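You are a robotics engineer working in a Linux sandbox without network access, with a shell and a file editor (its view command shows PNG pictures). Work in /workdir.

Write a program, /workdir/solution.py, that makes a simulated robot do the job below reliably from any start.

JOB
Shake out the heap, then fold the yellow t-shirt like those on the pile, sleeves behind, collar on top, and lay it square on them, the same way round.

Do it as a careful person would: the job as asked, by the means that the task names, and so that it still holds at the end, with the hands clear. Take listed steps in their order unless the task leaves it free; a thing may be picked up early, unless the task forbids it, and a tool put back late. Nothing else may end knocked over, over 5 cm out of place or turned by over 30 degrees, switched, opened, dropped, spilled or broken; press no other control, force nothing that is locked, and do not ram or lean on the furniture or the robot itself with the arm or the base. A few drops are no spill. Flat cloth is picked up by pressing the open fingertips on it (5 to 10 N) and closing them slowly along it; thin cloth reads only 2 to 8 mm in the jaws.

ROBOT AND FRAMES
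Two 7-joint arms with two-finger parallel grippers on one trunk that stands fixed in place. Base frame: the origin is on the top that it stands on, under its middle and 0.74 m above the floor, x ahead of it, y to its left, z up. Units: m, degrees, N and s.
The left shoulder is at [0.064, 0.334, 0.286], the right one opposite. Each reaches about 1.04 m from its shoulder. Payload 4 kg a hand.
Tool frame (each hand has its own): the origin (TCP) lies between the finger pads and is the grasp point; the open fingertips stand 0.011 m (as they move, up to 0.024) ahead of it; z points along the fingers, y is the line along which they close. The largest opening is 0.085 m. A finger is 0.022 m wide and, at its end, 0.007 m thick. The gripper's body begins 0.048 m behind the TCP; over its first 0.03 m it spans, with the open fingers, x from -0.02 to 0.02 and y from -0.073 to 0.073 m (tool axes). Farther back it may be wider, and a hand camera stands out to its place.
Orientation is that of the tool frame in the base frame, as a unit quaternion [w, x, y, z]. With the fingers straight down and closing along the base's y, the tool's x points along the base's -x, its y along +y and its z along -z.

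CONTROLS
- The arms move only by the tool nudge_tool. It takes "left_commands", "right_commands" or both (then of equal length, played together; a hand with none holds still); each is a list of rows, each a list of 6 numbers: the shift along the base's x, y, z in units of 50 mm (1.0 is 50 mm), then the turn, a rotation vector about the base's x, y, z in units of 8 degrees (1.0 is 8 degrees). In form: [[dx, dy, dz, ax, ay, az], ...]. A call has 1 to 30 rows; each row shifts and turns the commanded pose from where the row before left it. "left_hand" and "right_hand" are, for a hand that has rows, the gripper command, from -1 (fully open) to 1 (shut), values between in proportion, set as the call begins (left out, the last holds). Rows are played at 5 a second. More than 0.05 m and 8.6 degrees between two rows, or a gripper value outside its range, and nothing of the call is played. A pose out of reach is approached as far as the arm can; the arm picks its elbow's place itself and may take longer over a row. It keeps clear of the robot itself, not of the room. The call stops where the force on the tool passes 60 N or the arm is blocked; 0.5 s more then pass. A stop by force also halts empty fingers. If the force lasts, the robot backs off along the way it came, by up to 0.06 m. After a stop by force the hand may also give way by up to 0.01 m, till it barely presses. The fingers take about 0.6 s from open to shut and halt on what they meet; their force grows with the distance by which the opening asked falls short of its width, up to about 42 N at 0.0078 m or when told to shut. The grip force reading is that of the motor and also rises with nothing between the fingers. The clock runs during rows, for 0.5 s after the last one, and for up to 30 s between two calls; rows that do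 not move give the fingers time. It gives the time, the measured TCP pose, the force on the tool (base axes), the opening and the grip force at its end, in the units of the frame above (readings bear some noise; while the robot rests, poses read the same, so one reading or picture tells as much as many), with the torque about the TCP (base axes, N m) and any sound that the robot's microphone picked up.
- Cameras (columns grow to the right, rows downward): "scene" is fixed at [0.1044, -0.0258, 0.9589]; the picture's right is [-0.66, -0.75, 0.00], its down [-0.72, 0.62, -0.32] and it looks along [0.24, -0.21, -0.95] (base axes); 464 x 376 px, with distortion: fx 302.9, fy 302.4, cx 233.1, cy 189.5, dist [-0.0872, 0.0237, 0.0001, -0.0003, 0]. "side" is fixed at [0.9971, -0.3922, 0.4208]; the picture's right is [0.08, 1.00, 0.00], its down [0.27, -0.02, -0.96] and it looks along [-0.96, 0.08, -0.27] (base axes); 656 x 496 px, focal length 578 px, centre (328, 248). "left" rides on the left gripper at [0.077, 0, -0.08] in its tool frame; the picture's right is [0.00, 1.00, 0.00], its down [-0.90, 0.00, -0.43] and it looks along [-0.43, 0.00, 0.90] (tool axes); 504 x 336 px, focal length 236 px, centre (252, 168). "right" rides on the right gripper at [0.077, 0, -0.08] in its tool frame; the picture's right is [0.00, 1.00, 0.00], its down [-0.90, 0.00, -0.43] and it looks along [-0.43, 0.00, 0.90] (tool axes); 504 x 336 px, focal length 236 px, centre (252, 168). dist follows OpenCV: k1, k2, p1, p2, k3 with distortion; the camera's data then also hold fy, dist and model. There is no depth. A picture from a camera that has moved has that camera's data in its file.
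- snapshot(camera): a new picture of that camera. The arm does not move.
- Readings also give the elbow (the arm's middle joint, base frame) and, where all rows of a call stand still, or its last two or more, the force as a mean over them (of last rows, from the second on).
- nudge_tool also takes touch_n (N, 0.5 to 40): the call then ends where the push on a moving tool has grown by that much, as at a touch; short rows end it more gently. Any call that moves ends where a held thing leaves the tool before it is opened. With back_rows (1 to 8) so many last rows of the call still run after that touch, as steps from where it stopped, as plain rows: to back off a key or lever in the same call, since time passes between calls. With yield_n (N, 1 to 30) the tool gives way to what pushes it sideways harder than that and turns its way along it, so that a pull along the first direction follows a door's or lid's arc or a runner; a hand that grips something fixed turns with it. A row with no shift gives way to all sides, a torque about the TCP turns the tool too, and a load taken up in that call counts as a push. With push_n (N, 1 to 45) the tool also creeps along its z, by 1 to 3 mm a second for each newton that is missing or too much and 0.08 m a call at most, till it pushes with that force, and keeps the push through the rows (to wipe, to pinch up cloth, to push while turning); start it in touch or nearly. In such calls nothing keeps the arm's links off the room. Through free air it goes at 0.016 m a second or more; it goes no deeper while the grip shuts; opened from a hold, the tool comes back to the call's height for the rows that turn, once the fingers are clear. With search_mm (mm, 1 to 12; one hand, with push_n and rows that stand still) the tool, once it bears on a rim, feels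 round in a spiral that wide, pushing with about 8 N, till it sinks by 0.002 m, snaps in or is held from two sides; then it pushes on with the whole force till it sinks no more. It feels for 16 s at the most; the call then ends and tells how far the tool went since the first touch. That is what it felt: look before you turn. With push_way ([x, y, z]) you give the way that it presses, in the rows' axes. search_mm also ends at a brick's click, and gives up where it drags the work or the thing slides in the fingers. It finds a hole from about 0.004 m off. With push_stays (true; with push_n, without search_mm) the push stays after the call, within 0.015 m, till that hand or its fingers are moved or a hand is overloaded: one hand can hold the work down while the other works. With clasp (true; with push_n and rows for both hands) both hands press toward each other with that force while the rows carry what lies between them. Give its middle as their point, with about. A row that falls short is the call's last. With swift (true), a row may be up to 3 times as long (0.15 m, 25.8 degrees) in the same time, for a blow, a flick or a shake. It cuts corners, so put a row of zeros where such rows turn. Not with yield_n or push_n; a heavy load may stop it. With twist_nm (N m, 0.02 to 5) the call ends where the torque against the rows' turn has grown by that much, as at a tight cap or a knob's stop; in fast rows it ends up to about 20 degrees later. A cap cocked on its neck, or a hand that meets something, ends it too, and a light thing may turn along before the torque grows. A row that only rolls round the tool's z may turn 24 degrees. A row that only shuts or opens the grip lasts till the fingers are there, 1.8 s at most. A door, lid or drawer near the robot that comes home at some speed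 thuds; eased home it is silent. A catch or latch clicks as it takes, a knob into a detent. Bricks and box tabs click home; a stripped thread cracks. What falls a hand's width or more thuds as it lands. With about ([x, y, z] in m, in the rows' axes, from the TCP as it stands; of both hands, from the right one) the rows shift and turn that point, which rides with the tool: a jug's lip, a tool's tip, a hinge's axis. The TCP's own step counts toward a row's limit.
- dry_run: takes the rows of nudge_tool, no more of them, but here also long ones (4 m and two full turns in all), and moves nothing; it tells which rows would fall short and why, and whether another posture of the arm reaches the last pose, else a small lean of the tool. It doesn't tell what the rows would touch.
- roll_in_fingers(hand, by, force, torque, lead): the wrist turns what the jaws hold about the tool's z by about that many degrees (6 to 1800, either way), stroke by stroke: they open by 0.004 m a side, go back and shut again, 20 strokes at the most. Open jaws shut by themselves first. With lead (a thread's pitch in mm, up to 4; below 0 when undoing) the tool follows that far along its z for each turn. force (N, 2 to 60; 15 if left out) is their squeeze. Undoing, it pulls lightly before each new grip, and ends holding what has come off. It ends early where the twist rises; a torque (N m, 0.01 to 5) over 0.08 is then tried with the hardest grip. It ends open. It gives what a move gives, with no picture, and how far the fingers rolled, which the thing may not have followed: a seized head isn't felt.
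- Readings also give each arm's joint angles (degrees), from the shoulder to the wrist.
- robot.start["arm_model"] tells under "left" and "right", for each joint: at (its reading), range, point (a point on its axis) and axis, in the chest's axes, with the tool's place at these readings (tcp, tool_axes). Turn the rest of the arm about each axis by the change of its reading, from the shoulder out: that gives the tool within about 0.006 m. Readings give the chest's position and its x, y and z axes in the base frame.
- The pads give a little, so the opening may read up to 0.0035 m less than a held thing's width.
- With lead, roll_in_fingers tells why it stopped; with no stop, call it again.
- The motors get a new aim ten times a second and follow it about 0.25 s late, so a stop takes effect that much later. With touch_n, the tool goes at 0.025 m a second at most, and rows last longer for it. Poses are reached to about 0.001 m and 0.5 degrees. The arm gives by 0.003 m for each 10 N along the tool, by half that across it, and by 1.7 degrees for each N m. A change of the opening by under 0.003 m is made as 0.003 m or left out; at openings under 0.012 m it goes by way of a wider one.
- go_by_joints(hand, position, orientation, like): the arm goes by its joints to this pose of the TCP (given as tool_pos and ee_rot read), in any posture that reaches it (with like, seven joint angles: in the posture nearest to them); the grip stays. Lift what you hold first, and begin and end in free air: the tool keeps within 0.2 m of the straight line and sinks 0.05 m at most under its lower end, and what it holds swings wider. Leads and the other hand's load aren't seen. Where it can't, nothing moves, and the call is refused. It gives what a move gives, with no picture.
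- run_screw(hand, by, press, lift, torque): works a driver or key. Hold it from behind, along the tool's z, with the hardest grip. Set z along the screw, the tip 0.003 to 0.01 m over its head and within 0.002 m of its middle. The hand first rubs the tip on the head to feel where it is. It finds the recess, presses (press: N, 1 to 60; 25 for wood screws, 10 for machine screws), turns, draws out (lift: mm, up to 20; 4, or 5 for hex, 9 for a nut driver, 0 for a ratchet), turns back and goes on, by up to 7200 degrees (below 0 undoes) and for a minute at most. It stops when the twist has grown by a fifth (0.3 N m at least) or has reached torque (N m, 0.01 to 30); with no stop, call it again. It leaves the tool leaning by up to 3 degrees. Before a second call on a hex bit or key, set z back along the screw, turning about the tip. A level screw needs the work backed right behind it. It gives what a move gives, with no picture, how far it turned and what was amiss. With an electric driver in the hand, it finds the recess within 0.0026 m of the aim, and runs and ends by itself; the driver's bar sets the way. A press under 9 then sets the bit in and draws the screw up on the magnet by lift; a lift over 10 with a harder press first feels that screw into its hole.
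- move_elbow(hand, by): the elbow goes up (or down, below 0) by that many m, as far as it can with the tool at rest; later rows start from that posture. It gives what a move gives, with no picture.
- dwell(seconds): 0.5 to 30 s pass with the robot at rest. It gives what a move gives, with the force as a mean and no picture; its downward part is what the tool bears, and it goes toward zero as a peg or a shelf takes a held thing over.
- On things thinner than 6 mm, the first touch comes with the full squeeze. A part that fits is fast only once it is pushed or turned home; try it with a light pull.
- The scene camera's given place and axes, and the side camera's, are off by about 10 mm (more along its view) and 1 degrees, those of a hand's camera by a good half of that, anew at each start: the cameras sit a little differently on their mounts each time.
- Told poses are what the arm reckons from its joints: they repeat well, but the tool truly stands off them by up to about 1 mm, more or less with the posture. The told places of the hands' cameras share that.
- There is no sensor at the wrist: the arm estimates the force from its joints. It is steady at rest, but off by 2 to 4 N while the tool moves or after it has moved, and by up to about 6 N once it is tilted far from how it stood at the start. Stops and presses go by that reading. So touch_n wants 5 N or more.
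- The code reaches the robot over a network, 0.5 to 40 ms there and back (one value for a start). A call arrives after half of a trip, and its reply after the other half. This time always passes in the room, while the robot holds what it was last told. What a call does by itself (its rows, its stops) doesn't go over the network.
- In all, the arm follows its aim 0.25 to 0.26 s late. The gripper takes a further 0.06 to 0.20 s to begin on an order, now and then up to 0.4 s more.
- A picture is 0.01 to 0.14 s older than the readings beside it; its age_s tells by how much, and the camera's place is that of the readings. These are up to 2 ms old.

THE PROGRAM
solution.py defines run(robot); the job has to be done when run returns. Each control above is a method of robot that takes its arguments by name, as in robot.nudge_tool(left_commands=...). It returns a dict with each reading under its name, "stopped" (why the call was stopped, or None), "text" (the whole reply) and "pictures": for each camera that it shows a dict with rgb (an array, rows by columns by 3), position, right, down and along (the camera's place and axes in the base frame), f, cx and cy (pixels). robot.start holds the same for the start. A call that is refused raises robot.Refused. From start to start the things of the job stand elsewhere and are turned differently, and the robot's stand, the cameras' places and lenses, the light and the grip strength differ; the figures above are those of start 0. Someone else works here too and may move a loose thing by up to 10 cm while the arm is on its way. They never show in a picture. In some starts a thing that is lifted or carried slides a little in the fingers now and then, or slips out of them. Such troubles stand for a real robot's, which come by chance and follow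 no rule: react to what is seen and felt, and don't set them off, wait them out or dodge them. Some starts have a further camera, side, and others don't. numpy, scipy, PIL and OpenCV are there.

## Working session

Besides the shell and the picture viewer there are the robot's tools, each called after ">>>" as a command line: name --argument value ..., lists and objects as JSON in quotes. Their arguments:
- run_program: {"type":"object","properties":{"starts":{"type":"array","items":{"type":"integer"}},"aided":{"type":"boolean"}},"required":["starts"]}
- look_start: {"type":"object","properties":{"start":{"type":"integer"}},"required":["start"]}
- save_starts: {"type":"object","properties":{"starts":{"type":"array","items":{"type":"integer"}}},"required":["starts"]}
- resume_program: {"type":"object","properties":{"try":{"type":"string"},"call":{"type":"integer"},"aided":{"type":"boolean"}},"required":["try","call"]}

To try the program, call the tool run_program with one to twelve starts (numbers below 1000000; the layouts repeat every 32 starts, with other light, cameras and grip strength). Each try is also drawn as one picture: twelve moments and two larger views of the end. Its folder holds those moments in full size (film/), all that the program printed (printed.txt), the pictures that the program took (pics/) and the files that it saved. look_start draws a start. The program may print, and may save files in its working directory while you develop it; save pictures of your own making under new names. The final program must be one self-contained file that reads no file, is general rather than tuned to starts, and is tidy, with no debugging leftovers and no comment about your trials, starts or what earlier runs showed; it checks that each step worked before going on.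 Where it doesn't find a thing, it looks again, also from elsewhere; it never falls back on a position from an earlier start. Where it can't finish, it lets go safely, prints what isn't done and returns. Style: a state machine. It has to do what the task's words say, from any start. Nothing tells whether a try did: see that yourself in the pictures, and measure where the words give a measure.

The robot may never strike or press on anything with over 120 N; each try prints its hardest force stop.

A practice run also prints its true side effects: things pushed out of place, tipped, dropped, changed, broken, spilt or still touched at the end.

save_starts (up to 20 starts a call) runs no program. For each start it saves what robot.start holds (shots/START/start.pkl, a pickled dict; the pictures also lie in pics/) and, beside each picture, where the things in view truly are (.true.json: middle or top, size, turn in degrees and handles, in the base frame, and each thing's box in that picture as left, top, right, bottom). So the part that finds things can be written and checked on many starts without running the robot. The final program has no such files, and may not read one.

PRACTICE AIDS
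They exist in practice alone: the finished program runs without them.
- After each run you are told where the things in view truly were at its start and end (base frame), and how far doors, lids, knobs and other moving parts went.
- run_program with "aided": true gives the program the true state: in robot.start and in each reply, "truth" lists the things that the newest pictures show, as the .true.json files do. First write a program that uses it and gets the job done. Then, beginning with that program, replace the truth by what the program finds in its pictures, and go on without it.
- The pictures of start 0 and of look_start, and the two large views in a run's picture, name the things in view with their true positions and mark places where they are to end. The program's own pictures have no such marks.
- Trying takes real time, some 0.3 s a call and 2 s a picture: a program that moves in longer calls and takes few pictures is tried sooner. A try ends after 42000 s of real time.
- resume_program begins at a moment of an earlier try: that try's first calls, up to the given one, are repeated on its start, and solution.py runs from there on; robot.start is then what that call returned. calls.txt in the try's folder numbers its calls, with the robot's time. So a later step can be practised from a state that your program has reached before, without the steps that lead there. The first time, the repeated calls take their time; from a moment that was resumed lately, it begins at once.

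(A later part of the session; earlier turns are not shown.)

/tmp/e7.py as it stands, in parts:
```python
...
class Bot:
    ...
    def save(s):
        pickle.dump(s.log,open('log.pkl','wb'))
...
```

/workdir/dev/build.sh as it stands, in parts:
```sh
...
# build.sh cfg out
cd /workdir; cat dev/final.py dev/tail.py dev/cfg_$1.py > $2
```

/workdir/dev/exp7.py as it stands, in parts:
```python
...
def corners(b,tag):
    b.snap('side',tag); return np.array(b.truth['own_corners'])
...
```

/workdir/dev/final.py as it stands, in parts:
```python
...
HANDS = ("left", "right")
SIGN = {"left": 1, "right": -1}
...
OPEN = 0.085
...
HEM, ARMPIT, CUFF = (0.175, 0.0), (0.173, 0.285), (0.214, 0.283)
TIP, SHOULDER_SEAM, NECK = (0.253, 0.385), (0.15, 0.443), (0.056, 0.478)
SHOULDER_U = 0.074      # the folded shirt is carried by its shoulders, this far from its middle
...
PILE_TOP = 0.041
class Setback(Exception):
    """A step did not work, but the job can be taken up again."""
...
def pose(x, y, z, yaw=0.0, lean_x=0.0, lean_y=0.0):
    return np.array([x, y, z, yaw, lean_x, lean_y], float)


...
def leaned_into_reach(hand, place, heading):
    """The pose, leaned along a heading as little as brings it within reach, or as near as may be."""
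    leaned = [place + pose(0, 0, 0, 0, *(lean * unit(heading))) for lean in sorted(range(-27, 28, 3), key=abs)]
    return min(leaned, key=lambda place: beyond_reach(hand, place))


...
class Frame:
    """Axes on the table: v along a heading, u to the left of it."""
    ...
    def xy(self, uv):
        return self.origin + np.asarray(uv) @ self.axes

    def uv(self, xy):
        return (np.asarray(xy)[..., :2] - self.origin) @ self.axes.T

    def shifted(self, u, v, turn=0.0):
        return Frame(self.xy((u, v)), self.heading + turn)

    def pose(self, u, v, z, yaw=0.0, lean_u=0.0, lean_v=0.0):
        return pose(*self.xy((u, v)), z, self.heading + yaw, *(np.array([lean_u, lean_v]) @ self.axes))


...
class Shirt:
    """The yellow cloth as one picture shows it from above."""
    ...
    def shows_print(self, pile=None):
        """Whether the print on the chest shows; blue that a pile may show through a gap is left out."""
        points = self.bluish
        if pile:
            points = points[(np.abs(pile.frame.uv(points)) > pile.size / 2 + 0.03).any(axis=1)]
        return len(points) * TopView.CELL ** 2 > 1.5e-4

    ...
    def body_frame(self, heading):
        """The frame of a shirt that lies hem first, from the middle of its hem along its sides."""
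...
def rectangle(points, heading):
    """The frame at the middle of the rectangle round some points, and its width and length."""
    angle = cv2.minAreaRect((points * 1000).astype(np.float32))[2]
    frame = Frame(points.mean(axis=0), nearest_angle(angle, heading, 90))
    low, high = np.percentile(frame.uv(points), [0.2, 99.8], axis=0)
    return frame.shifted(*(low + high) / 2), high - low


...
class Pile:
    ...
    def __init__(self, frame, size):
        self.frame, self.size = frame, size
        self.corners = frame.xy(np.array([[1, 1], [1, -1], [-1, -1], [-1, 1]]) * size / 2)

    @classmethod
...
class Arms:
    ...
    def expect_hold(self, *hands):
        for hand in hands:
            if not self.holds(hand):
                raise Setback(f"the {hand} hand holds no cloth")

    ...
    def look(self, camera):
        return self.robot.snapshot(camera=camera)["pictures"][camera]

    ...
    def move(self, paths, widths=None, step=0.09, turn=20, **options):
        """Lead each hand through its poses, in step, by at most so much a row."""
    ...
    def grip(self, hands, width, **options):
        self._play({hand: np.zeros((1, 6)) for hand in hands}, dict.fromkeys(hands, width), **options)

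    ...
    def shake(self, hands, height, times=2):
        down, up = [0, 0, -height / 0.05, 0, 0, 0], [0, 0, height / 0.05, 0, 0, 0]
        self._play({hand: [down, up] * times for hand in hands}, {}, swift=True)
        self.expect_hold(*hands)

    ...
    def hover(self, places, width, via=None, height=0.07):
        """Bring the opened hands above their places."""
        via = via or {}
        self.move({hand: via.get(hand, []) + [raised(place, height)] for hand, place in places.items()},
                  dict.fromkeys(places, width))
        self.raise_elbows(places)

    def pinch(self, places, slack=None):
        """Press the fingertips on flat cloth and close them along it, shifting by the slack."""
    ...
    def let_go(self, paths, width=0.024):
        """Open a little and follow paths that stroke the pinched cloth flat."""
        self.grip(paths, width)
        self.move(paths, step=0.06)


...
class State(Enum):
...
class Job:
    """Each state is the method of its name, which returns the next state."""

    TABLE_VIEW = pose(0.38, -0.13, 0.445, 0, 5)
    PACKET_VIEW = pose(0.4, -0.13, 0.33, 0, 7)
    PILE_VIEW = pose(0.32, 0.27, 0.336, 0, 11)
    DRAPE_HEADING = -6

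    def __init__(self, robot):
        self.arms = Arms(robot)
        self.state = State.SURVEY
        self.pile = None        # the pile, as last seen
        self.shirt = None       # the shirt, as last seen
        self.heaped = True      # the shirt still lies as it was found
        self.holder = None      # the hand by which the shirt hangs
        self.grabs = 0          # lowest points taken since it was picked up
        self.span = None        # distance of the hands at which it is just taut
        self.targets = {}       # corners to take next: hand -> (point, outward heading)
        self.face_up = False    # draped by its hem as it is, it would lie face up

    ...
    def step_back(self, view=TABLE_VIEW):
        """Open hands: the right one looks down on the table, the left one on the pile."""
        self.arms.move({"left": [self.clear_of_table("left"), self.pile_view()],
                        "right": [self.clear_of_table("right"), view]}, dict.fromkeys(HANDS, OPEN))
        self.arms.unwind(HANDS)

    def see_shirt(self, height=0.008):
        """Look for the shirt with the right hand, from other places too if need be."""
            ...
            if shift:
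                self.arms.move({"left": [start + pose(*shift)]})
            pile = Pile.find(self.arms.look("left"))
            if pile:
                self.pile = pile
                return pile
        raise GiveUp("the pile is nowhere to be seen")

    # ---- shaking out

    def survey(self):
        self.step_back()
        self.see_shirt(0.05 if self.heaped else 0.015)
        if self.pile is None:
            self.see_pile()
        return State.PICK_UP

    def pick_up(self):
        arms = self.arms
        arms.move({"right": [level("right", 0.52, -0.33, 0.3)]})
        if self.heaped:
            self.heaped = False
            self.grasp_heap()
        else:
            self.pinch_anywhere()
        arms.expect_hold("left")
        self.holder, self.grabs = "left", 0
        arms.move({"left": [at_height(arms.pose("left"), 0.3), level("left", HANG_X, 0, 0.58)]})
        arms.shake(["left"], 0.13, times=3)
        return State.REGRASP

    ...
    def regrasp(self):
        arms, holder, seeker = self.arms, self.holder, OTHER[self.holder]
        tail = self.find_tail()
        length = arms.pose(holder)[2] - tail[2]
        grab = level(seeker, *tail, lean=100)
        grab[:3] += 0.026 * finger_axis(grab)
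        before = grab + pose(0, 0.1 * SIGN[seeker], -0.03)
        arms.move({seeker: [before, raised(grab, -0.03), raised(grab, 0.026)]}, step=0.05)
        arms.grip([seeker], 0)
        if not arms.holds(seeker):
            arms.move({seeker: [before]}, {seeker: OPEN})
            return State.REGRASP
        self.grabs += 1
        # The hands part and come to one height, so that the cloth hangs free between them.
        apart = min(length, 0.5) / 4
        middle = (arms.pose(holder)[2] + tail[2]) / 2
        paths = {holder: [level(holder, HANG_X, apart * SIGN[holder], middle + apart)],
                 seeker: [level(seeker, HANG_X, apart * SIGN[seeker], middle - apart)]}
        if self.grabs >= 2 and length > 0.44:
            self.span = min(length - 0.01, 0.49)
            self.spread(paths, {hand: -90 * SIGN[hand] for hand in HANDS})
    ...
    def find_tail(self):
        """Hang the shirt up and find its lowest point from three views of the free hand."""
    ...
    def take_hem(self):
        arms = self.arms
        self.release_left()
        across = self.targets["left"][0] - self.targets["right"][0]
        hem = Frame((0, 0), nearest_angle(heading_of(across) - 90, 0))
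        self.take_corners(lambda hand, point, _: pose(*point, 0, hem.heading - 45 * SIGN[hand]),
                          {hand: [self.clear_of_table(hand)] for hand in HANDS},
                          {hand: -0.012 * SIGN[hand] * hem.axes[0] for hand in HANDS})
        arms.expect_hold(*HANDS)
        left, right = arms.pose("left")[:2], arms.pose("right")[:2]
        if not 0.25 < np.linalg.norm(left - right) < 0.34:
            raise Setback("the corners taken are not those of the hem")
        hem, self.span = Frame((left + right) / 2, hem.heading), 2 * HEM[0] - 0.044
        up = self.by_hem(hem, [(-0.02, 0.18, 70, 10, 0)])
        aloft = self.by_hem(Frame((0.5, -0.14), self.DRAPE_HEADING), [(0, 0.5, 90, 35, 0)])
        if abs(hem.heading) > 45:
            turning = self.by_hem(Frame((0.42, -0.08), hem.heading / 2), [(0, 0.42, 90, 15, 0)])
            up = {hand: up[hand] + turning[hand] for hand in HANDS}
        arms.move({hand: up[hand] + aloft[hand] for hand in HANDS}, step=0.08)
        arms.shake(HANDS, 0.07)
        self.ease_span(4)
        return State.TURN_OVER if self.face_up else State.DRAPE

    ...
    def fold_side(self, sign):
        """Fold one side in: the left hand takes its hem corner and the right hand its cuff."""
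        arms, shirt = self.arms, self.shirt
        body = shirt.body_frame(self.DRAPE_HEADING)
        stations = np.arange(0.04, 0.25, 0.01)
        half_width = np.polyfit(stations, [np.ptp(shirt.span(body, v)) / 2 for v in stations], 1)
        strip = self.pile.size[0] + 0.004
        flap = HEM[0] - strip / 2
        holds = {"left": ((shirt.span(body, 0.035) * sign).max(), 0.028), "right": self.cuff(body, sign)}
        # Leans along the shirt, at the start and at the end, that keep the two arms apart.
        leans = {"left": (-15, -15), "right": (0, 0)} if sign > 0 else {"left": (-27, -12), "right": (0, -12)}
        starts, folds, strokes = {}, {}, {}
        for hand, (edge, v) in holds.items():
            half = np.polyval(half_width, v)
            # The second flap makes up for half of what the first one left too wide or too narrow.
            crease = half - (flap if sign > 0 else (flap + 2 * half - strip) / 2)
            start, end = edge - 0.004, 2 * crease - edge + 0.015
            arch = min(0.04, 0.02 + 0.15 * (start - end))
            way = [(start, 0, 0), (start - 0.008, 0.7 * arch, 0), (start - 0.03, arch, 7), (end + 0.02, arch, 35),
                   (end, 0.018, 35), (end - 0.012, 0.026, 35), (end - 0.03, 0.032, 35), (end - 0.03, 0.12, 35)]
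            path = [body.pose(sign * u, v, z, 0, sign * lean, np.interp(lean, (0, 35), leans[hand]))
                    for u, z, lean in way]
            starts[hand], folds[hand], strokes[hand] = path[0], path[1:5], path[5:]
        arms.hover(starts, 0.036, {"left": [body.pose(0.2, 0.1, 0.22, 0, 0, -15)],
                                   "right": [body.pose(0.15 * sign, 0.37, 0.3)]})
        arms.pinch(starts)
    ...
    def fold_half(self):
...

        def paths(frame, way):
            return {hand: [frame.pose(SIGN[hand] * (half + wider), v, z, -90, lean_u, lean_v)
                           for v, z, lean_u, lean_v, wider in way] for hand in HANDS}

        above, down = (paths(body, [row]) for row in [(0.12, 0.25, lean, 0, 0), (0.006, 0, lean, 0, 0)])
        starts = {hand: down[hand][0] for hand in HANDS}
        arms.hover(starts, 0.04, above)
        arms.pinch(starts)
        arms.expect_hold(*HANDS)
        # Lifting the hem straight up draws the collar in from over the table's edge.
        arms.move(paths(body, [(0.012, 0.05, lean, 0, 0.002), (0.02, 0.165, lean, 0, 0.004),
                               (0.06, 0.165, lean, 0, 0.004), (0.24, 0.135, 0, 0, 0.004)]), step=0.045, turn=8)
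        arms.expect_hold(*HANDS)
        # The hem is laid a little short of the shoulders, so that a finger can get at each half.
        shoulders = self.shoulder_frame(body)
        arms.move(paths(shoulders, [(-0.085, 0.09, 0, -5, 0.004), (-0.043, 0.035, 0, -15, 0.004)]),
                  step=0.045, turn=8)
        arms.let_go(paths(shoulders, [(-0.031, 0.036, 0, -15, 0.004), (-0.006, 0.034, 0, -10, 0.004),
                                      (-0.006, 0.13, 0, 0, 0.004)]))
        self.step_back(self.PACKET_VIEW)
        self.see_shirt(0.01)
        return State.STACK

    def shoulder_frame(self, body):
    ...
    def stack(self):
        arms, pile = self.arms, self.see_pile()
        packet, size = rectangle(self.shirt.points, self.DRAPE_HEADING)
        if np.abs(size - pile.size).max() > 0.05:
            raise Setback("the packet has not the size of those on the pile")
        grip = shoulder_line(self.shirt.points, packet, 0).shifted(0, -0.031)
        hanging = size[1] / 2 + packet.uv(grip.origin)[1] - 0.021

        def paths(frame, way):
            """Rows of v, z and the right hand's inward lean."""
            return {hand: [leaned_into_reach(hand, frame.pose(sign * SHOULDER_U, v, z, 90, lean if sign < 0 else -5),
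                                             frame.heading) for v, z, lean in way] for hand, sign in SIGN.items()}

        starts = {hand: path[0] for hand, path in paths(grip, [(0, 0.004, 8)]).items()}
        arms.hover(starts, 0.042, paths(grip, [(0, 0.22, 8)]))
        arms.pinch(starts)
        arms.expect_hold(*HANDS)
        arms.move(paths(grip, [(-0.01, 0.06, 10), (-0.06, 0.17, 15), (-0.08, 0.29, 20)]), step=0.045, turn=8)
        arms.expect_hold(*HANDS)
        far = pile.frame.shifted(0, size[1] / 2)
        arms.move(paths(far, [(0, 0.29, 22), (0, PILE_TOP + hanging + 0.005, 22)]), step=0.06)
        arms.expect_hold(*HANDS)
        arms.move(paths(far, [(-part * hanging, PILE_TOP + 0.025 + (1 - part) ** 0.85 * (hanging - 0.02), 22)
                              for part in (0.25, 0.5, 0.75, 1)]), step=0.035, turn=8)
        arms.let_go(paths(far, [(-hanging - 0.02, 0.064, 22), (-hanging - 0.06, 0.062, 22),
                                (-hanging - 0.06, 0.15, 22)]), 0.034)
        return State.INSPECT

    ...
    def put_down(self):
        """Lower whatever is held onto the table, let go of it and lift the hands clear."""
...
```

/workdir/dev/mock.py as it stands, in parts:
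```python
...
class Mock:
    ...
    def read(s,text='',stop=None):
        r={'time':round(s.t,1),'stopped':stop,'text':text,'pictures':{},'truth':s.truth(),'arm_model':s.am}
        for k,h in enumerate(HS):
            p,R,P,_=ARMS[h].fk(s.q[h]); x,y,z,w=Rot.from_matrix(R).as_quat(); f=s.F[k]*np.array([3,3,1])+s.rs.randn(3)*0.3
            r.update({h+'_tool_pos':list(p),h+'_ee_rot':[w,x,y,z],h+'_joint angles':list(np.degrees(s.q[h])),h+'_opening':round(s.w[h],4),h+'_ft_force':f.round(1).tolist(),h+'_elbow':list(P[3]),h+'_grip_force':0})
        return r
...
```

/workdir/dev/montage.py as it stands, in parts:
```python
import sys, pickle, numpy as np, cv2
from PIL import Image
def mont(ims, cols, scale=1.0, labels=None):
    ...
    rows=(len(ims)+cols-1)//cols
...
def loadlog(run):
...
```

View /workdir/view/a.png

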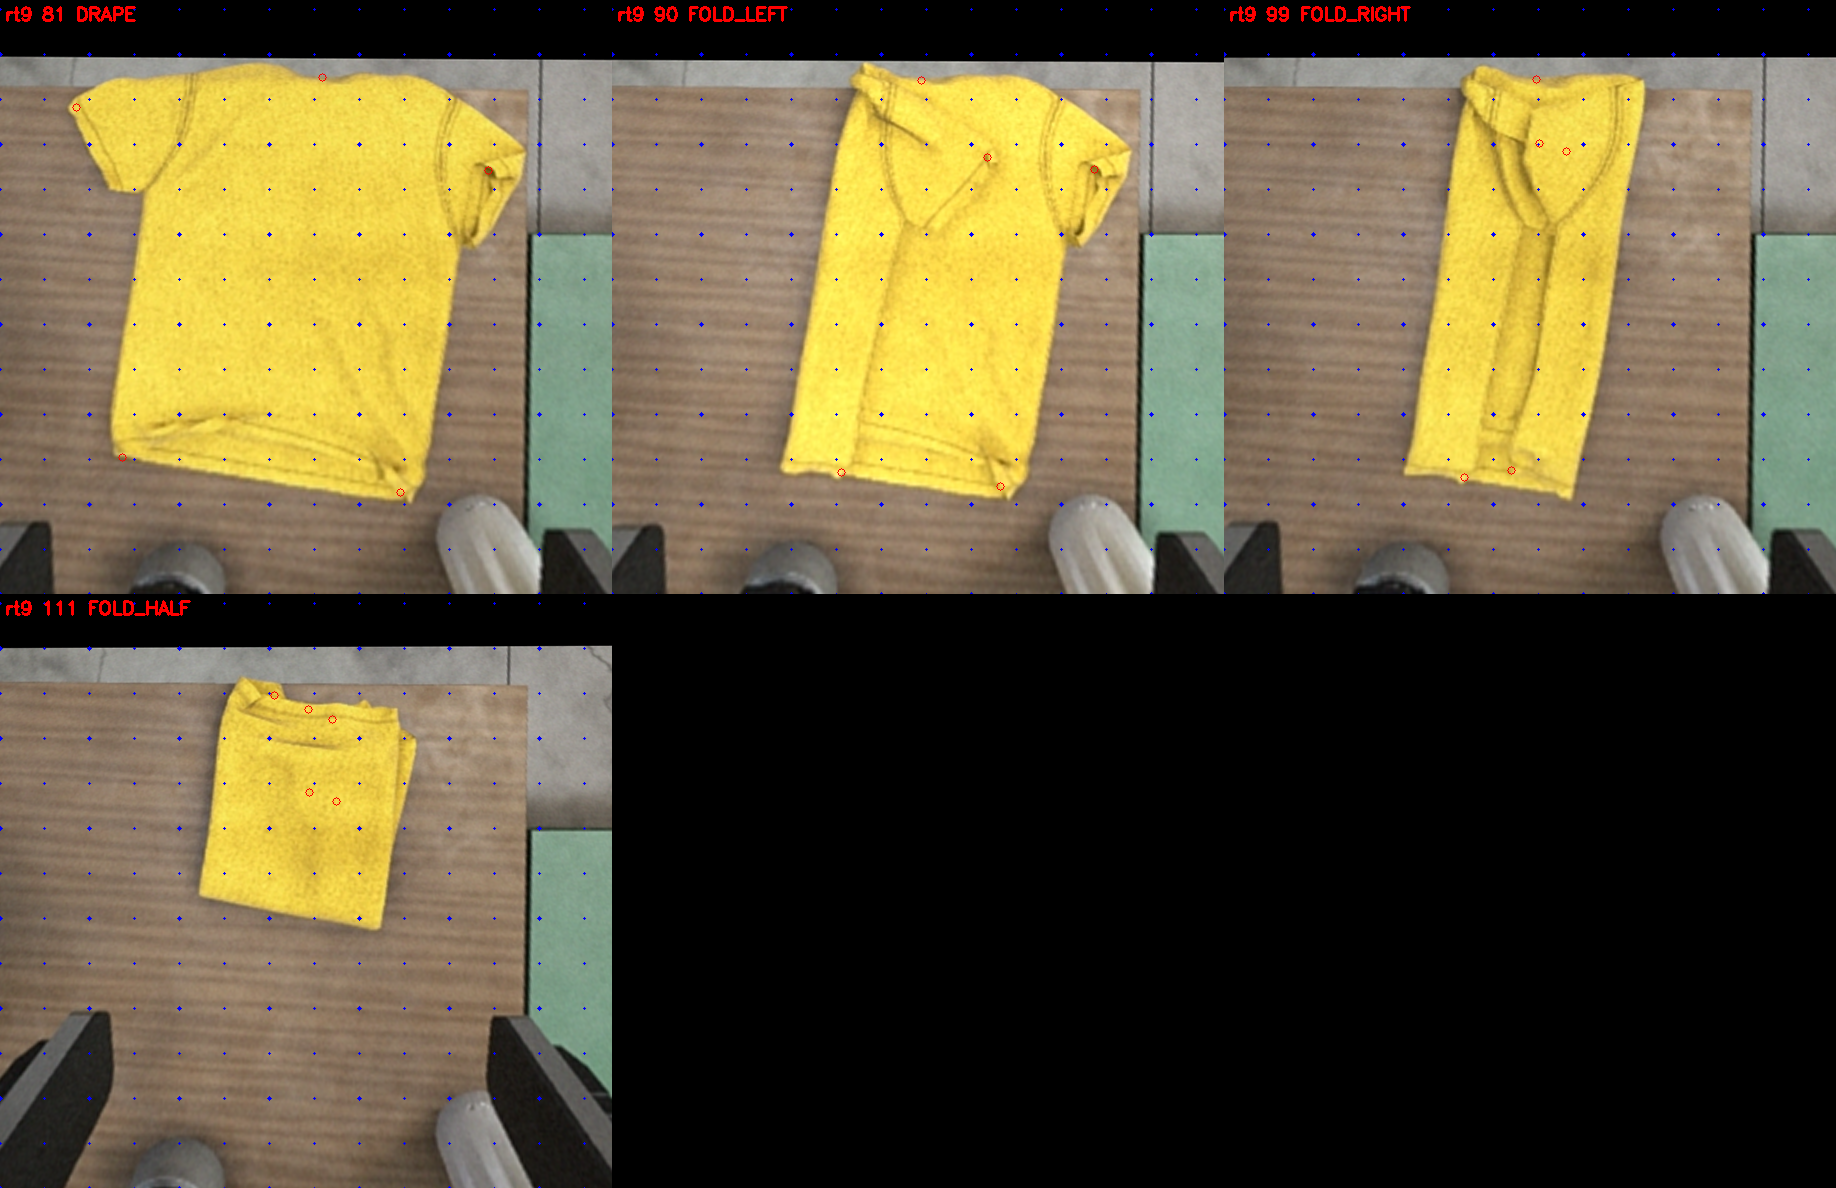

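```bash
cd /workdir; sed -n 493,612p runs/010_start9/log.txt | cut -c1-200 | grep -v "snap side w"
```

```text
STATE FOLD_HALF t 187.0 face_up False span 0.306 grabs 4
   > body_frame ('[0.124, -0.096] -10.4', [(-92, 95), (-94, 96), (-98, 97), (-98, 98), (-96, 99), (-93, 100), (-90, 105), (-89, 104), (-91, 107), (-81, -42)], 'print', 0)
182 FOLD_HALF nudge 9 left_hand=0.059 right_hand=0.059 t 191.4 real 5247 stop None
      l [0.143, -0.027, 0.07] [-100, -3, -15] 0.04 [-1.7, 0.9, 0.3] [44, 26, -34, 132, 31, 14, -2] e [0.2, 0.21, 0.66]
      r [0.117, -0.165, 0.07] [-100, -2, -15] 0.0397 [-0.7, -1.6, 0.4] [94, 20, 26, 139, -9, 38, -161] e [0.06, -0.18, 0.68]
      truth [[0.137, -0.119, 0.004], [0.13, -0.067, 0.004], [0.492, -0.18, 0.014], [0.501, -0.15, 0.017]] [0.572, -0.147, -0.027] 0.49 0.034
184 FOLD_HALF nudge 2  t 193.1 real 5277 stop None
      l [0.143, -0.028, 0.006] [-100, -3, -15] 0.04 [-1.6, 0.0, 2.8] [62, 34, -10, 136, 37, -3, -7] e [0.17, 0.12, 0.63]
      r [0.117, -0.164, 0.005] [-100, -3, -15] 0.0397 [0.5, -0.2, -0.3] [86, 33, 17, 142, -19, 22, -152] e [0.08, -0.1, 0.64]
      truth [[0.137, -0.119, 0.003], [0.13, -0.061, 0.004], [0.491, -0.18, 0.014], [0.501, -0.15, 0.017]] [0.572, -0.147, -0.027] 0.49 0.034
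186 FOLD_HALF nudge 3 push_n=7 t 194.2 real 5304 stop None
      l [0.142, -0.029, 0.005] [-100, -3, -15] 0.0403 [-1.7, 1.2, 5.3] [63, 34, -9, 136, 37, -4, -7] e [0.17, 0.12, 0.63]
      r [0.117, -0.164, 0.003] [-101, -2, -15] 0.0403 [1.5, 0.2, 9.0] [87, 34, 17, 142, -20, 21, -152] e [0.08, -0.1, 0.64]
      truth [[0.137, -0.119, 0.003], [0.13, -0.061, 0.004], [0.491, -0.18, 0.014], [0.501, -0.15, 0.017]] [0.572, -0.147, -0.027] 0.49 0.034
188 FOLD_HALF nudge 1 push_n=7 left_hand=1 right_hand=1 t 195.4 real 5334 stop None
      l [0.143, -0.03, 0.006] [-100, -3, -15] 0.0029 [-1.7, 1.9, 8.2] [63, 34, -10, 136, 37, -4, -7] e [0.17, 0.12, 0.63]
      r [0.117, -0.165, 0.005] [-101, -3, -15] 0.0032 [1.5, -1.4, 7.8] [86, 33, 17, 142, -19, 22, -152] e [0.08, -0.1, 0.64]
      truth [[0.121, -0.117, 0.004], [0.122, -0.055, 0.006], [0.476, -0.178, 0.014], [0.485, -0.148, 0.017]] [0.573, -0.146, -0.013] 0.49 0.034
190 FOLD_HALF nudge 11  t 198.3 real 5412 stop None
      l [0.374, -0.064, 0.131] [-100, 0, 0] 0.0029 [-3.7, 2.2, -0.2] [28, 41, -40, 86, 28, 63, 26] e [0.3, 0.21, 0.61]
      r [0.347, -0.211, 0.133] [-100, 0, 0] 0.0032 [-1.7, -2.5, -0.3] [47, 14, 30, 124, -10, 44, -111] e [0.14, -0.26, 0.69]
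      truth [[0.357, -0.162, 0.137], [0.352, -0.089, 0.128], [0.427, -0.172, 0.013], [0.437, -0.142, 0.017]] [0.53, -0.14, 0.002] 0.3 0.15
192 snap left  idx 105
      truth [[0.357, -0.162, 0.137], [0.352, -0.089, 0.128], [0.427, -0.172, 0.013], [0.437, -0.142, 0.017]] [0.53, -0.14, 0.002] 0.3 0.15
      pile [0.329, 0.34, 0.031] -2.0
193 snap right  idx 106
      truth [[0.357, -0.162, 0.137], [0.352, -0.089, 0.127], [0.427, -0.172, 0.013], [0.437, -0.142, 0.017]] [0.53, -0.14, 0.002] 0.3 0.15
   > collar_frame [0.539, -0.151] -10.4
194 FOLD_HALF nudge 5  t 200.0 real 5464 stop None
      l [0.519, -0.073, 0.035] [-100, -15, 3] 0.0029 [-1.0, 5.1, -0.7] [27, 71, -37, 40, 26, 88, 51] e [0.42, 0.15, 0.43]
      r [0.494, -0.218, 0.035] [-100, -15, 3] 0.0032 [-1.3, -2.4, 2.3] [23, 47, 22, 89, -24, 63, -92] e [0.35, -0.21, 0.57]
      truth [[0.512, -0.169, 0.039], [0.497, -0.097, 0.042], [0.43, -0.174, 0.011], [0.441, -0.145, 0.016]] [0.532, -0.143, 0.002] 0.25 0.053
196 FOLD_HALF nudge 1 left_hand=0.44 right_hand=0.44 t 201.2 real 5495 stop None
      l [0.519, -0.072, 0.034] [-100, -15, 3] 0.0237 [-0.3, 5.1, -0.3] [27, 71, -37, 40, 26, 88, 51] e [0.41, 0.15, 0.43]
      r [0.493, -0.217, 0.034] [-100, -15, 3] 0.0243 [-1.8, -2.0, 2.0] [23, 47, 22, 89, -24, 63, -92] e [0.35, -0.21, 0.57]
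      truth [[0.519, -0.168, 0.02], [0.508, -0.101, 0.04], [0.43, -0.174, 0.012], [0.44, -0.144, 0.016]] [0.532, -0.143, 0.002] 0.25 0.052
198 FOLD_HALF nudge 4  t 202.5 real 5525 stop None
      l [0.556, -0.078, 0.129] [-101, 0, 0] 0.0237 [-2.9, 5.1, 0.3] [27, 58, -36, 49, 31, 80, 47] e [0.38, 0.18, 0.51]
      r [0.53, -0.226, 0.13] [-101, 0, 0] 0.0243 [0.2, -4.8, 0.7] [31, 34, 28, 93, -18, 58, -97] e [0.27, -0.21, 0.63]
      truth [[0.521, -0.169, 0.014], [0.547, -0.105, 0.015], [0.43, -0.174, 0.012], [0.44, -0.144, 0.016]] [0.532, -0.143, 0.002] 0.26 0.04
200 FOLD_HALF nudge 7 left_hand=-1 right_hand=-1 t 205.6 real 5544 stop None
      l [0.311, 0.34, 0.338] [0, 11, 0] 0.0851 [-2.2, 1.2, -1.1] [-18, -17, -10, 111, -5, 76, 10] e [-0.06, 0.3, 0.69]
      r [0.4, -0.129, 0.332] [0, 8, 0] 0.0851 [0.4, -0.9, -0.7] [42, 6, 8, 92, 4, 76, -34] e [0.1, -0.3, 0.7]
      truth [[0.521, -0.169, 0.014], [0.547, -0.105, 0.015], [0.43, -0.174, 0.012], [0.44, -0.144, 0.016]] [0.532, -0.143, 0.002] 0.26 0.04
202 snap right  idx 111
      truth [[0.521, -0.169, 0.014], [0.547, -0.105, 0.015], [0.43, -0.174, 0.012], [0.44, -0.144, 0.016]] [0.532, -0.143, 0.002] 0.26 0.04
STATE STACK t 205.6 face_up False span 0.306 grabs 4
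203 snap left  idx 112
      truth [[0.521, -0.169, 0.014], [0.547, -0.105, 0.015], [0.43, -0.174, 0.012], [0.44, -0.144, 0.016]] [0.532, -0.143, 0.002] 0.26 0.04
      pile [0.329, 0.34, 0.031] -2.0
   > rectangle ('[0.331, 0.343] 0.0', array([0.202, 0.226]))
   > rectangle ('[0.427, -0.139] -11.0', array([0.213, 0.243]))
   > corner (array([ 0.563, -0.066]), 'near', array([ 0.549, -0.054]), 34)
   > corner (array([ 0.516, -0.248]), 'near', array([ 0.508, -0.263]), -56)
204 STACK nudge 9 left_hand=-0.22 right_hand=-0.22 t 210.7 real 5562 stop None
      l [0.546, -0.077, 0.073] [124, -5, -4] 0.0525 [-2.3, 0.7, 0.8] [49, 59, 32, 55, -34, 76, -144] e [0.3, 0.06, 0.5]
      r [0.504, -0.231, 0.073] [34, -3, 5] 0.0525 [-0.4, -1.3, 0.3] [15, 36, 10, 100, -15, 49, 38] e [0.3, -0.27, 0.63]
      truth [[0.521, -0.169, 0.014], [0.547, -0.105, 0.015], [0.43, -0.174, 0.012], [0.44, -0.144, 0.016]] [0.532, -0.143, 0.002] 0.26 0.04
206 STACK nudge 2  t 212.3 real 5592 stop None
      l [0.545, -0.077, 0.007] [124, -5, -3] 0.0525 [-2.6, 1.2, -1.3] [49, 63, 31, 58, -36, 69, -143] e [0.31, 0.05, 0.47]
      r [0.504, -0.232, 0.007] [34, -4, 5] 0.0525 [-1.0, -0.8, 0.8] [14, 43, 8, 102, -17, 40, 40] e [0.34, -0.27, 0.59]
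      truth [[0.522, -0.17, 0.011], [0.547, -0.105, 0.014], [0.43, -0.174, 0.012], [0.44, -0.145, 0.015]] [0.532, -0.143, 0.002] 0.26 0.04
208 STACK nudge 3 push_n=7 t 213.5 real 5628 stop None
      l [0.542, -0.09, -0.001] [124, -5, -3] 0.0528 [-1.5, -0.5, 1.5] [50, 65, 31, 56, -36, 69, -144] e [0.31, 0.04, 0.46]
      r [0.507, -0.219, 0.002] [34, -4, 5] 0.0525 [-1.0, -2.5, 3.4] [15, 44, 8, 101, -17, 40, 39] e [0.34, -0.26, 0.59]
      truth [[0.522, -0.162, 0.015], [0.543, -0.119, 0.013], [0.429, -0.17, 0.012], [0.439, -0.142, 0.017]] [0.527, -0.147, 0.011] 0.24 0.04
210 STACK nudge 1 push_n=7 left_hand=1 right_hand=1 t 219.0 real 5818 stop None
      l [0.542, -0.093, 0.005] [124, -5, -4] 0.0061 [-4.8, -1.0, 7.2] [50, 64, 31, 56, -36, 70, -144] e [0.31, 0.04, 0.47]
      r [0.507, -0.217, 0.004] [34, -4, 5] 0.0024 [-0.7, 0.6, 7.4] [15, 44, 8, 101, -17, 40, 38] e [0.34, -0.26, 0.59]
      truth [[0.527, -0.165, 0.009], [0.554, -0.112, 0.016], [0.439, -0.173, 0.012], [0.451, -0.144, 0.016]] [0.541, -0.145, 0.005] 0.24 0.041
212 STACK nudge 9  t 221.3 real 5891 stop None
      l [0.457, -0.074, 0.305] [79, -5, -24] 0.004 [-1.4, 3.1, -2.5] [42, 27, 17, 74, -32, 75, -100] e [0.21, 0.2, 0.66]
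      r [0.433, -0.205, 0.308] [79, 5, 24] 0.0024 [-0.2, -0.7, -0.7] [-17, 7, -16, 101, -24, 70, 88] e [0.11, -0.35, 0.7]
      truth [[0.448, -0.157, 0.253], [0.45, -0.091, 0.322], [0.44, -0.174, 0.013], [0.452, -0.144, 0.016]] [0.54, -0.142, 0.004] 0.17 0.332
214 STACK nudge 10  t 224.7 real 5984 stop None
      l [0.479, 0.406, 0.249] [90, 0, -25] 0.004 [-1.3, 0.2, -2.4] [-7, 27, 32, 87, -33, 87, -45] e [0.25, 0.36, 0.66]
      r [0.478, 0.279, 0.25] [90, 0, 25] 0.0024 [-0.5, 0.1, -0.4] [41, 50, -21, 44, 1, 68, 37] e [0.3, -0.12, 0.56]
      truth [[0.504, 0.321, 0.191], [0.476, 0.388, 0.267], [0.531, 0.255, 0.014], [0.556, 0.275, 0.018]] [0.568, 0.24, -0.072] 0.18 0.276
216 STACK nudge 11  t 228.2 real 6087 stop None
      l [0.256, 0.409, 0.066] [40, -10, -30] 0.004 [-2.4, 3.1, -1.7] [-29, 34, 21, 125, -28, 57, 32] e [0.26, 0.45, 0.64]
      r [0.256, 0.278, 0.066] [140, -10, 30] 0.0024 [-0.8, 0.4, 0.8] [39, 51, -36, 92, 10, 22, 73] e [0.32, -0.13, 0.55]
      truth [[0.313, 0.307, 0.067], [0.238, 0.403, 0.08], [0.536, 0.255, 0.014], [0.56, 0.278, 0.016]] [0.57, 0.252, -0.077] 0.39 0.093
218 STACK nudge 1 left_hand=0.29 right_hand=0.29 t 229.3 real 6120 stop None
      l [0.256, 0.409, 0.066] [40, -10, -30] 0.0301 [-2.9, 3.0, -2.4] [-29, 34, 21, 125, -27, 57, 32] e [0.26, 0.45, 0.64]
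      r [0.256, 0.278, 0.066] [140, -10, 30] 0.0304 [-0.9, 0.3, 0.7] [39, 51, -36, 92, 10, 22, 73] e [0.32, -0.13, 0.55]
      truth [[0.317, 0.299, 0.049], [0.239, 0.387, 0.045], [0.536, 0.255, 0.014], [0.56, 0.278, 0.016]] [0.569, 0.252, -0.077] 0.4 0.086
220 STACK nudge 4  t 230.8 real 6147 stop None
      l [0.241, 0.453, 0.16] [40, -10, -30] 0.0301 [-2.6, 0.3, -1.9] [-31, 23, 26, 116, -17, 75, 27] e [0.2, 0.42, 0.67]
      r [0.241, 0.233, 0.16] [140, -10, 30] 0.0304 [-1.1, 0.0, -1.4] [32, 39, -43, 97, 7, 29, 72] e [0.28, -0.2, 0.62]
      truth [[0.317, 0.299, 0.05], [0.239, 0.386, 0.045], [0.536, 0.255, 0.014], [0.56, 0.278, 0.016]] [0.569, 0.252, -0.077] 0.4 0.086
STATE INSPECT t 230.8 face_up False span 0.306 grabs 4
222 INSPECT nudge 9 left_hand=-1 right_hand=-1 t 234.2 real 6158 stop None
      l [0.311, 0.343, 0.335] [0, 11, 0] 0.0851 [-0.6, -0.1, 0.1] [-8, -18, -3, 112, -2, 74, 6] e [-0.07, 0.32, 0.69]
      r [0.381, -0.129, 0.445] [0, 5, 0] 0.0851 [-0.1, -0.2, 0.7] [51, 6, 20, 70, 0, 99, -31] e [0.1, -0.3, 0.7]
      truth [[0.317, 0.299, 0.05], [0.239, 0.386, 0.045], [0.536, 0.255, 0.014], [0.56, 0.278, 0.016]] [0.569, 0.252, -0.077] 0.4 0.086
224 snap left  idx 123
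      truth [[0.317, 0.299, 0.05], [0.239, 0.386, 0.045], [0.536, 0.255, 0.014], [0.56, 0.278, 0.016]] [0.569, 0.252, -0.077] 0.4 0.086
      pile [0.329, 0.34, 0.031] -2.0
PRINT INSPECT: the shirt does not lie square on the pile.
STATE RECOVER t 234.2 face_up False span 0.306 grabs 4
PRINT halted at RECOVER
```

```bash
cd /workdir; python3 - <<'E'
import sys; sys.path.insert(0,'dev')
from montage import *
L=loadlog('010_start9')
ims=[];lab=[]
for i in range(100,122):
    if L[i][1]=='side':
        im=L[i][2]['rgb'][120:440,280:656]; ims.append(im); lab.append(f'{i} {L[i][0]}')
Image.fromarray(mont(ims,5,1.0,lab)).save('view/a.png')
E
```

```text
(no output)
```

View /workdir/view/a.png

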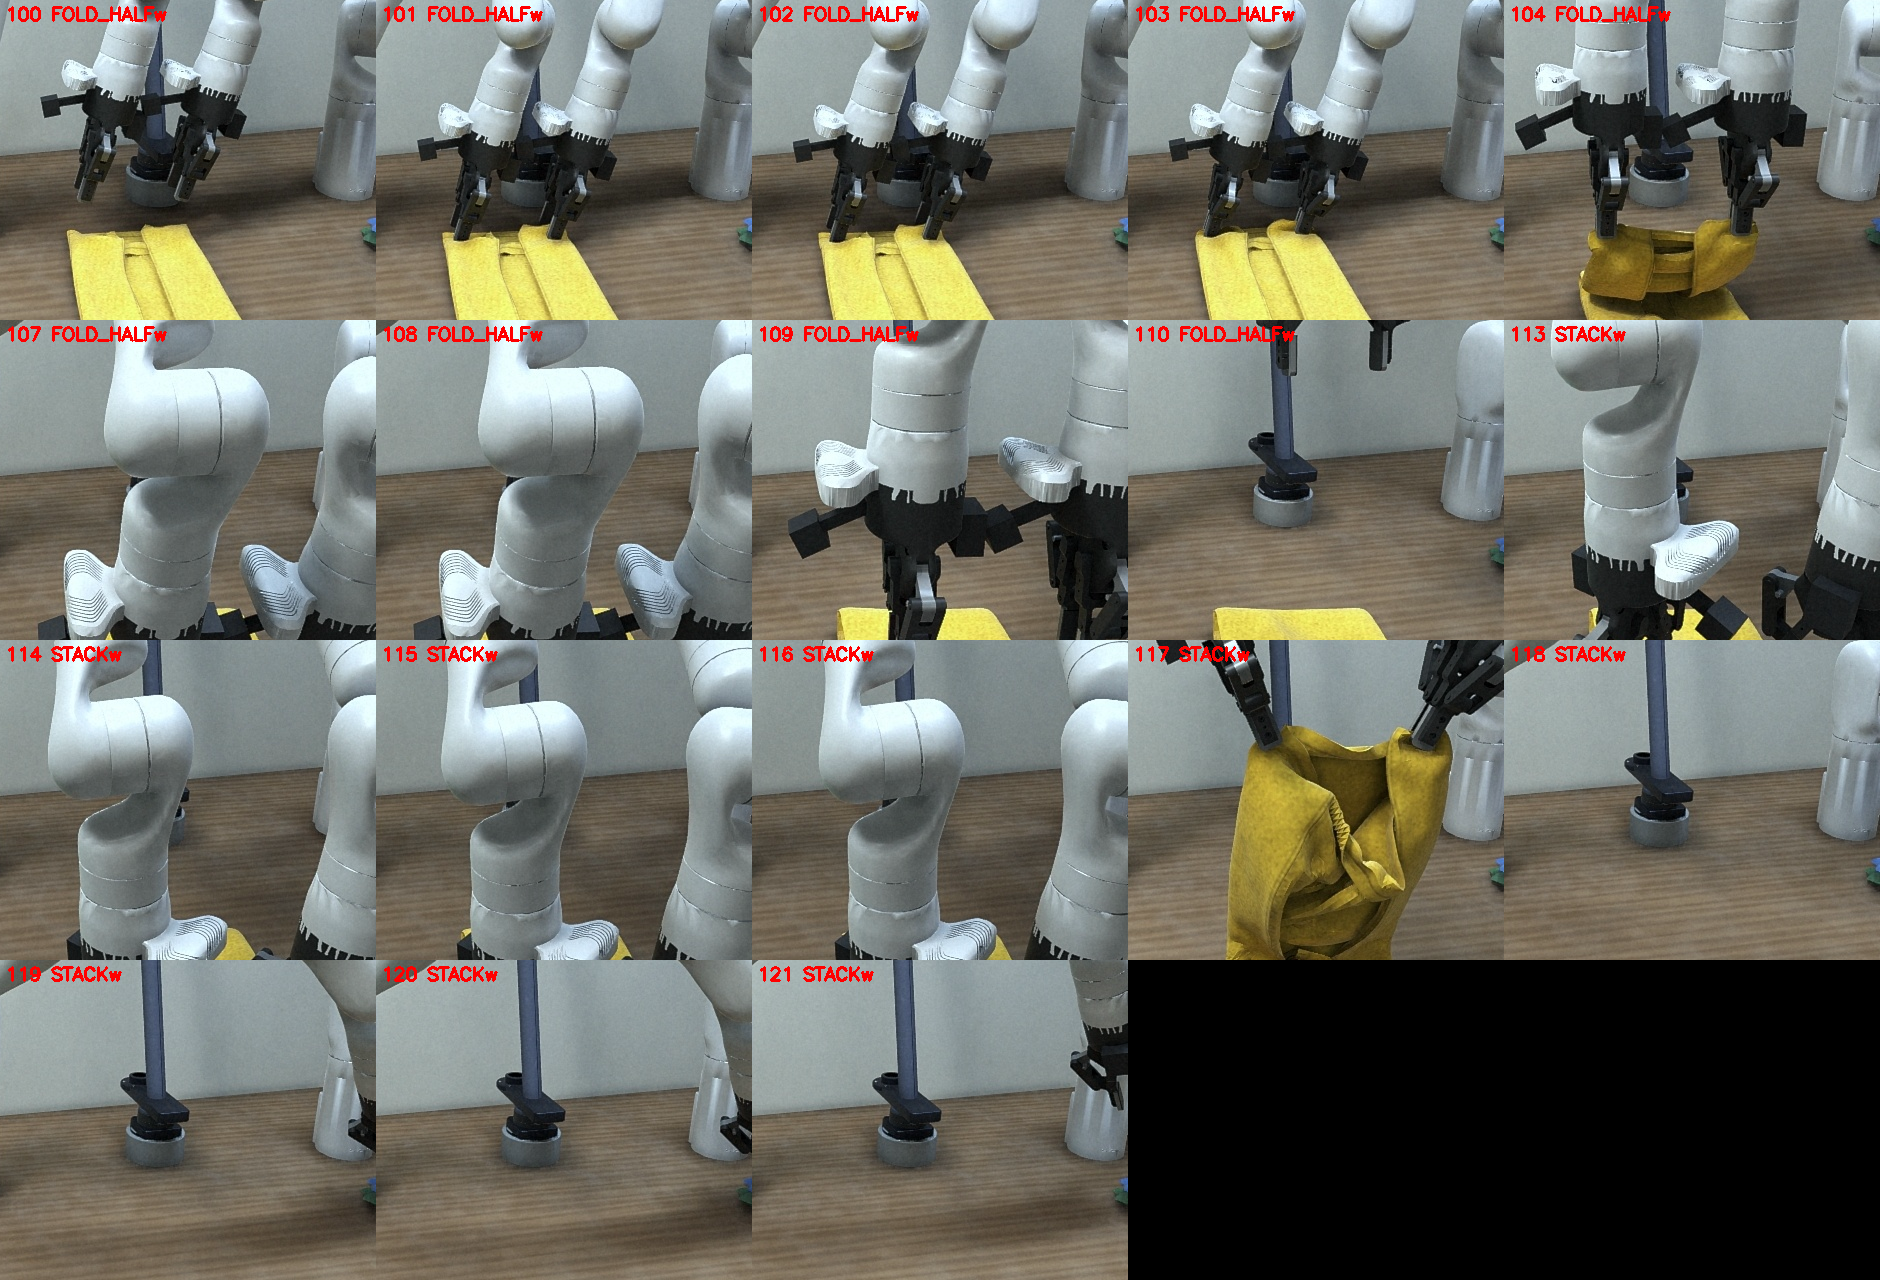

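```bash
cd /workdir; cp dev/final.py dev/final_v2.py; python3 - <<'E'
s=open('dev/final.py').read()
def rep(a,b,n=1):
    global s
    assert s.count(a)==n,(a,s.count(a)); s=s.replace(a,b)
rep('''        self.corners = frame.xy(np.array([[1, 1], [1, -1], [-1, -1], [-1, 1]]) * size / 2)
''','''
    def gap(self, points):
        """How far points of the table lie outside the pile; below zero on it."""
        out = np.abs(self.frame.uv(points)) - self.size / 2
        return np.linalg.norm(np.maximum(out, 0), axis=-1) + np.minimum(out.max(axis=-1), 0)
''')
rep('''        points = self.bluish
        if pile:
            points = points[(np.abs(pile.frame.uv(points)) > pile.size / 2 + 0.03).any(axis=1)]
''','''        points = self.bluish[pile.gap(self.bluish) > 0.03] if pile else self.bluish
''')
rep('''    DRAPE_HEADING = -6
''','''    # Places for the middle of the hem, between the robot's bases, the table's edges and the pile.
    WORKPLACES = [Frame((0.1, -0.098), 0), Frame((0.1, -0.11), 0), Frame((0.105, -0.112), -2),
                  Frame((0.11, -0.114), -4), Frame((0.115, -0.116), -6)]
''')
rep('''        self.grabs = 0          # lowest points taken since it was picked up
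''','''        self.grabs = 0          # lowest points taken since it was picked up
        self.tries = 0          # tries at a lowest point since then, or at lifting the packet
''')
rep('''    # ---- shaking out
''','''    def workplace(self):
        """The frame in which to fold: the straightest one whose left sleeve is clear of the pile."""
        sleeve = np.linspace(CUFF, TIP, 10) + (0.01, 0)
        clear = [frame for frame in self.WORKPLACES if self.pile.gap(frame.xy(sleeve)).min() > 0.01]
        return (clear + self.WORKPLACES[-1:])[0]

    # ---- shaking out
''')
rep('''self.holder, self.grabs = "left", 0''','''self.holder, self.grabs, self.tries = "left", 0, 0''')
rep('''        tail = self.find_tail()
        length''','''        self.tries += 1
        if self.tries > 8:
            self.put_down()
            return State.SURVEY
        tail = self.find_tail()
        length''')
rep('''            arms.move({seeker: [before]}, {seeker: OPEN})
            return State.REGRASP''','''            arms.move({seeker: [before]}, {seeker: OPEN})
            arms.shake([holder], 0.1)
            return State.REGRASP''')
rep('''Frame((0.5, -0.14), self.DRAPE_HEADING)''','''self.workplace().shifted(0, 0.39)''')
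rep('''        arms = self.arms
        frame = Frame((0.125, np.clip(self.pile.corners[:, 1].min() - 0.205, -0.12, -0.095)), self.DRAPE_HEADING)
''','''        arms, frame = self.arms, self.workplace()
''')
rep('''shirt.body_frame(self.DRAPE_HEADING)''','''shirt.body_frame(self.workplace().heading)''',2)
rep('''rectangle(self.shirt.points, self.DRAPE_HEADING)''','''rectangle(self.shirt.points, self.workplace().heading)''')
rep('''            start, end = edge - 0.004, 2 * crease - edge + 0.015
''','''            start = edge - 0.004
            while self.pile.gap(body.xy((sign * start, v))) < 0.034 and start > half + 0.01:
                start -= 0.005
            end = 2 * crease - start + 0.011
''')
rep('''        self.see_shirt(0.01)
        return State.STACK''','''        self.see_shirt(0.01)
        self.tries = 0
        return State.STACK''')
a=s.index('        def paths(frame, way):\n            """Rows of v, z and the right hand'); b=s.index('        far = pile.frame.shifted')
s=s[:a]+'''        def paths(frame, way):
            """Rows of v, z and the right hand's inward lean."""
            return {hand: [leaned_into_reach(hand, frame.pose(sign * SHOULDER_U, v, z, 90, lean if sign < 0 else -5, -4),
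                                             frame.heading) for v, z, lean in way] for hand, sign in SIGN.items()}

        starts = {hand: path[0] for hand, path in paths(grip, [(0, 0.004, 8)]).items()}
        arms.hover(starts, 0.042, paths(grip, [(0, 0.22, 8)]))
        arms.pinch(starts)
        arms.expect_hold(*HANDS)
        arms.move(paths(grip, [(-0.01, 0.06, 10), (-0.06, 0.14, 12), (-0.13, 0.18, 15)]), step=0.045, turn=8)
        arms.expect_hold(*HANDS)
        left_behind = grip.uv(np.vstack([Shirt(arms.look(hand), 0.006).points for hand in HANDS]))
        if (np.abs(left_behind) < (0.12, 0.03)).all(axis=1).sum() > 300:
            self.tries += 1
            if self.tries > 2:
                raise Setback("the packet's lower half does not come along")
            arms.move(paths(grip, [(-0.06, 0.1, 12), (-0.012, 0.035, 10)]), step=0.045, turn=8)
            arms.let_go(paths(grip, [(0, 0.036, 10), (0.025, 0.034, 10), (0.025, 0.13, 10)]))
            self.step_back(self.PACKET_VIEW)
            self.see_shirt(0.01)
            return State.STACK
'''+s[b:]
rep('''        far = pile.frame.shifted(0, size[1] / 2)
        arms.move(paths(far, [(0, 0.29, 22), (0, PILE_TOP + hanging + 0.005, 22)]), step=0.06)
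''','''        far = pile.frame.shifted(0, size[1] / 2)
        up, over = paths(grip, [(-0.15, 0.29, 20)]), paths(far, [(0.008, 0.3, 22), (0.008, PILE_TOP + hanging + 0.005, 22)])
        arms.move({hand: up[hand] + over[hand] for hand in HANDS}, step=0.05)
''')
open('dev/final.py','w').write(s)
E
ls mock; cat dev/cfg_mock.py; sed -n 150,220p dev/mock.py
```

```text
h1_LAY_OUT.pkl
h1_PICK_UP.pkl
h1_RECOVER.pkl
h1_REGRASP.pkl
h1_SURVEY.pkl
h1_TAKE_TIPS.pkl
h2_DRAPE.pkl
h2_FOLD_HALF.pkl
h2_FOLD_LEFT.pkl
h2_FOLD_RIGHT.pkl
h2_INSPECT.pkl
h2_LAY_OUT.pkl
h2_PICK_UP.pkl
h2_RECOVER.pkl
h2_REGRASP.pkl
h2_STACK.pkl
h2_SURVEY.pkl
h2_TAKE_HEM.pkl
h2_TAKE_TIPS.pkl
h3_DRAPE.pkl
h3_FOLD_HALF.pkl
h3_FOLD_LEFT.pkl
h3_FOLD_RIGHT.pkl
h3_INSPECT.pkl
h3_RECOVER.pkl
h3_STACK.pkl
h3_TAKE_HEM.pkl
m.pkl
m1.pkl
m2.pkl
m3.pkl
m4.pkl
m5.pkl
o1.txt
p.py
st1.pkl
st2.pkl
st3.pkl
st4.pkl
st5.pkl
st6.pkl
t1.pkl
WATCH = lambda state, k: False
HALT = lambda job: job.seen.count('RECOVER') > int(os.environ.get('REC', 0))
def SETUP(job):
    job.heaped = False
    exec(os.environ.get('DO', ''))
        if kind=='tips': pl,pr=[0.55,0.13,0.45,-21,30,-1],[0.55,-0.358,0.449,20,30,1]; ul,ur=np.array([0.245,0.38]),np.array([-0.245,0.38])
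        sg=1
        s.place('left',pl); s.place('right',pr)
        s.q={'left':np.radians([52,9,30,79,6,65,-4]),'right':np.radians([-70,23,-91,83,32,68,1])}; s.place('left',pl,0); s.place('right',pr,0); c.set_pile((0.35,0.3,-10))
        e=(ul-ur)/np.linalg.norm(ul-ur); n=np.array([e[1],-e[0]]); n*=np.sign((np.array([0,0.24])-ul)@n)
        a=(UV-(ul+ur)/2)@e; b=(UV-ul)@n
        c.x[:,:3]=np.c_[0.56+np.maximum(-b,0),(pl[1]+pr[1])/2+a,0.44-np.maximum(b,0)]
        for h,u in(('left',ul),('right',ur)):
            m=np.linalg.norm(UV-u,axis=1)<0.016; p,R=s.fk(h); L=(c.x[m,:3]-p)@R; L1=L-L.mean(0)+[0,0,0.015]
            s.hold[h]=[np.where(m)[0],L1,L1,0.05,0.003]; c.att[m]=HS.index(h); c.ap[m]=c.x[m]; s.w[h]=0.003; s.wc[h]=0
        s.run({},1.0); s.t=0
    def sheet(s,path,t0=0,cols=6,scale=0.62,mx=36):
        F=[f for f in s.film if f[0]>=t0]; F=[F[int(i)] for i in np.unique(np.linspace(0,len(F)-1,mx).round())]
        Image.fromarray(mont([cv2.imdecode(f[1],1) for f in F],cols,scale,['%.1f'%f[0] for f in F])).save(path)
    def store(s,name):
        f=s.film; s.film=[]; d=dict(s.__dict__); d.pop('start',None); pickle.dump(d,open(f'/workdir/mock/{name}.pkl','wb')); s.film=f
    def verdict(s):
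        px,py,pa=s.c.pile; d=Rot.from_euler('z',-pa,degrees=True).apply(s.c.x[:,:3].astype(float)-[px,py,0]); lo,hi=d.min(0),d.max(0)
        return 'x %.3f %.3f (-.122 .122) y %.3f %.3f (.1075) z %.3f %.3f neck %s'%(lo[0],hi[0],lo[1],hi[1],lo[2],hi[2],d[near(0,0.46)].round(3))
if __name__=='__main__':
    prog,seed,init=sys.argv[1],int(sys.argv[2]),sys.argv[3]; name=sys.argv[4] if len(sys.argv)>4 else 'm%d'%seed
    src=open(prog).read(); D=f'/workdir/runs/{name}'; os.makedirs(D,exist_ok=True); os.makedirs('/workdir/mock',exist_ok=True); os.chdir(D)
    m=Mock(seed)
    if init.endswith('.pkl'): m.__dict__.update(pickle.load(open('/workdir/mock/'+init,'rb'))); m.warn=[]
    else: m.init(init)
    if os.environ.get('PILE'): m.c.set_pile(eval(os.environ['PILE']))
    m.start=m.read(); g={'__name__':'solution'}; exec(compile(src,prog,'exec'),g); t=time.time()
    try: g['run'](m)
    finally:
        m.frame(); m.sheet(D+'/film.png'); pickle.dump(m.film,open('film.pkl','wb')); m.store(name)
        print(name,'sim %.0f real %.0f'%(m.t,time.time()-t),m.verdict()); print(m.warn[:14])
```

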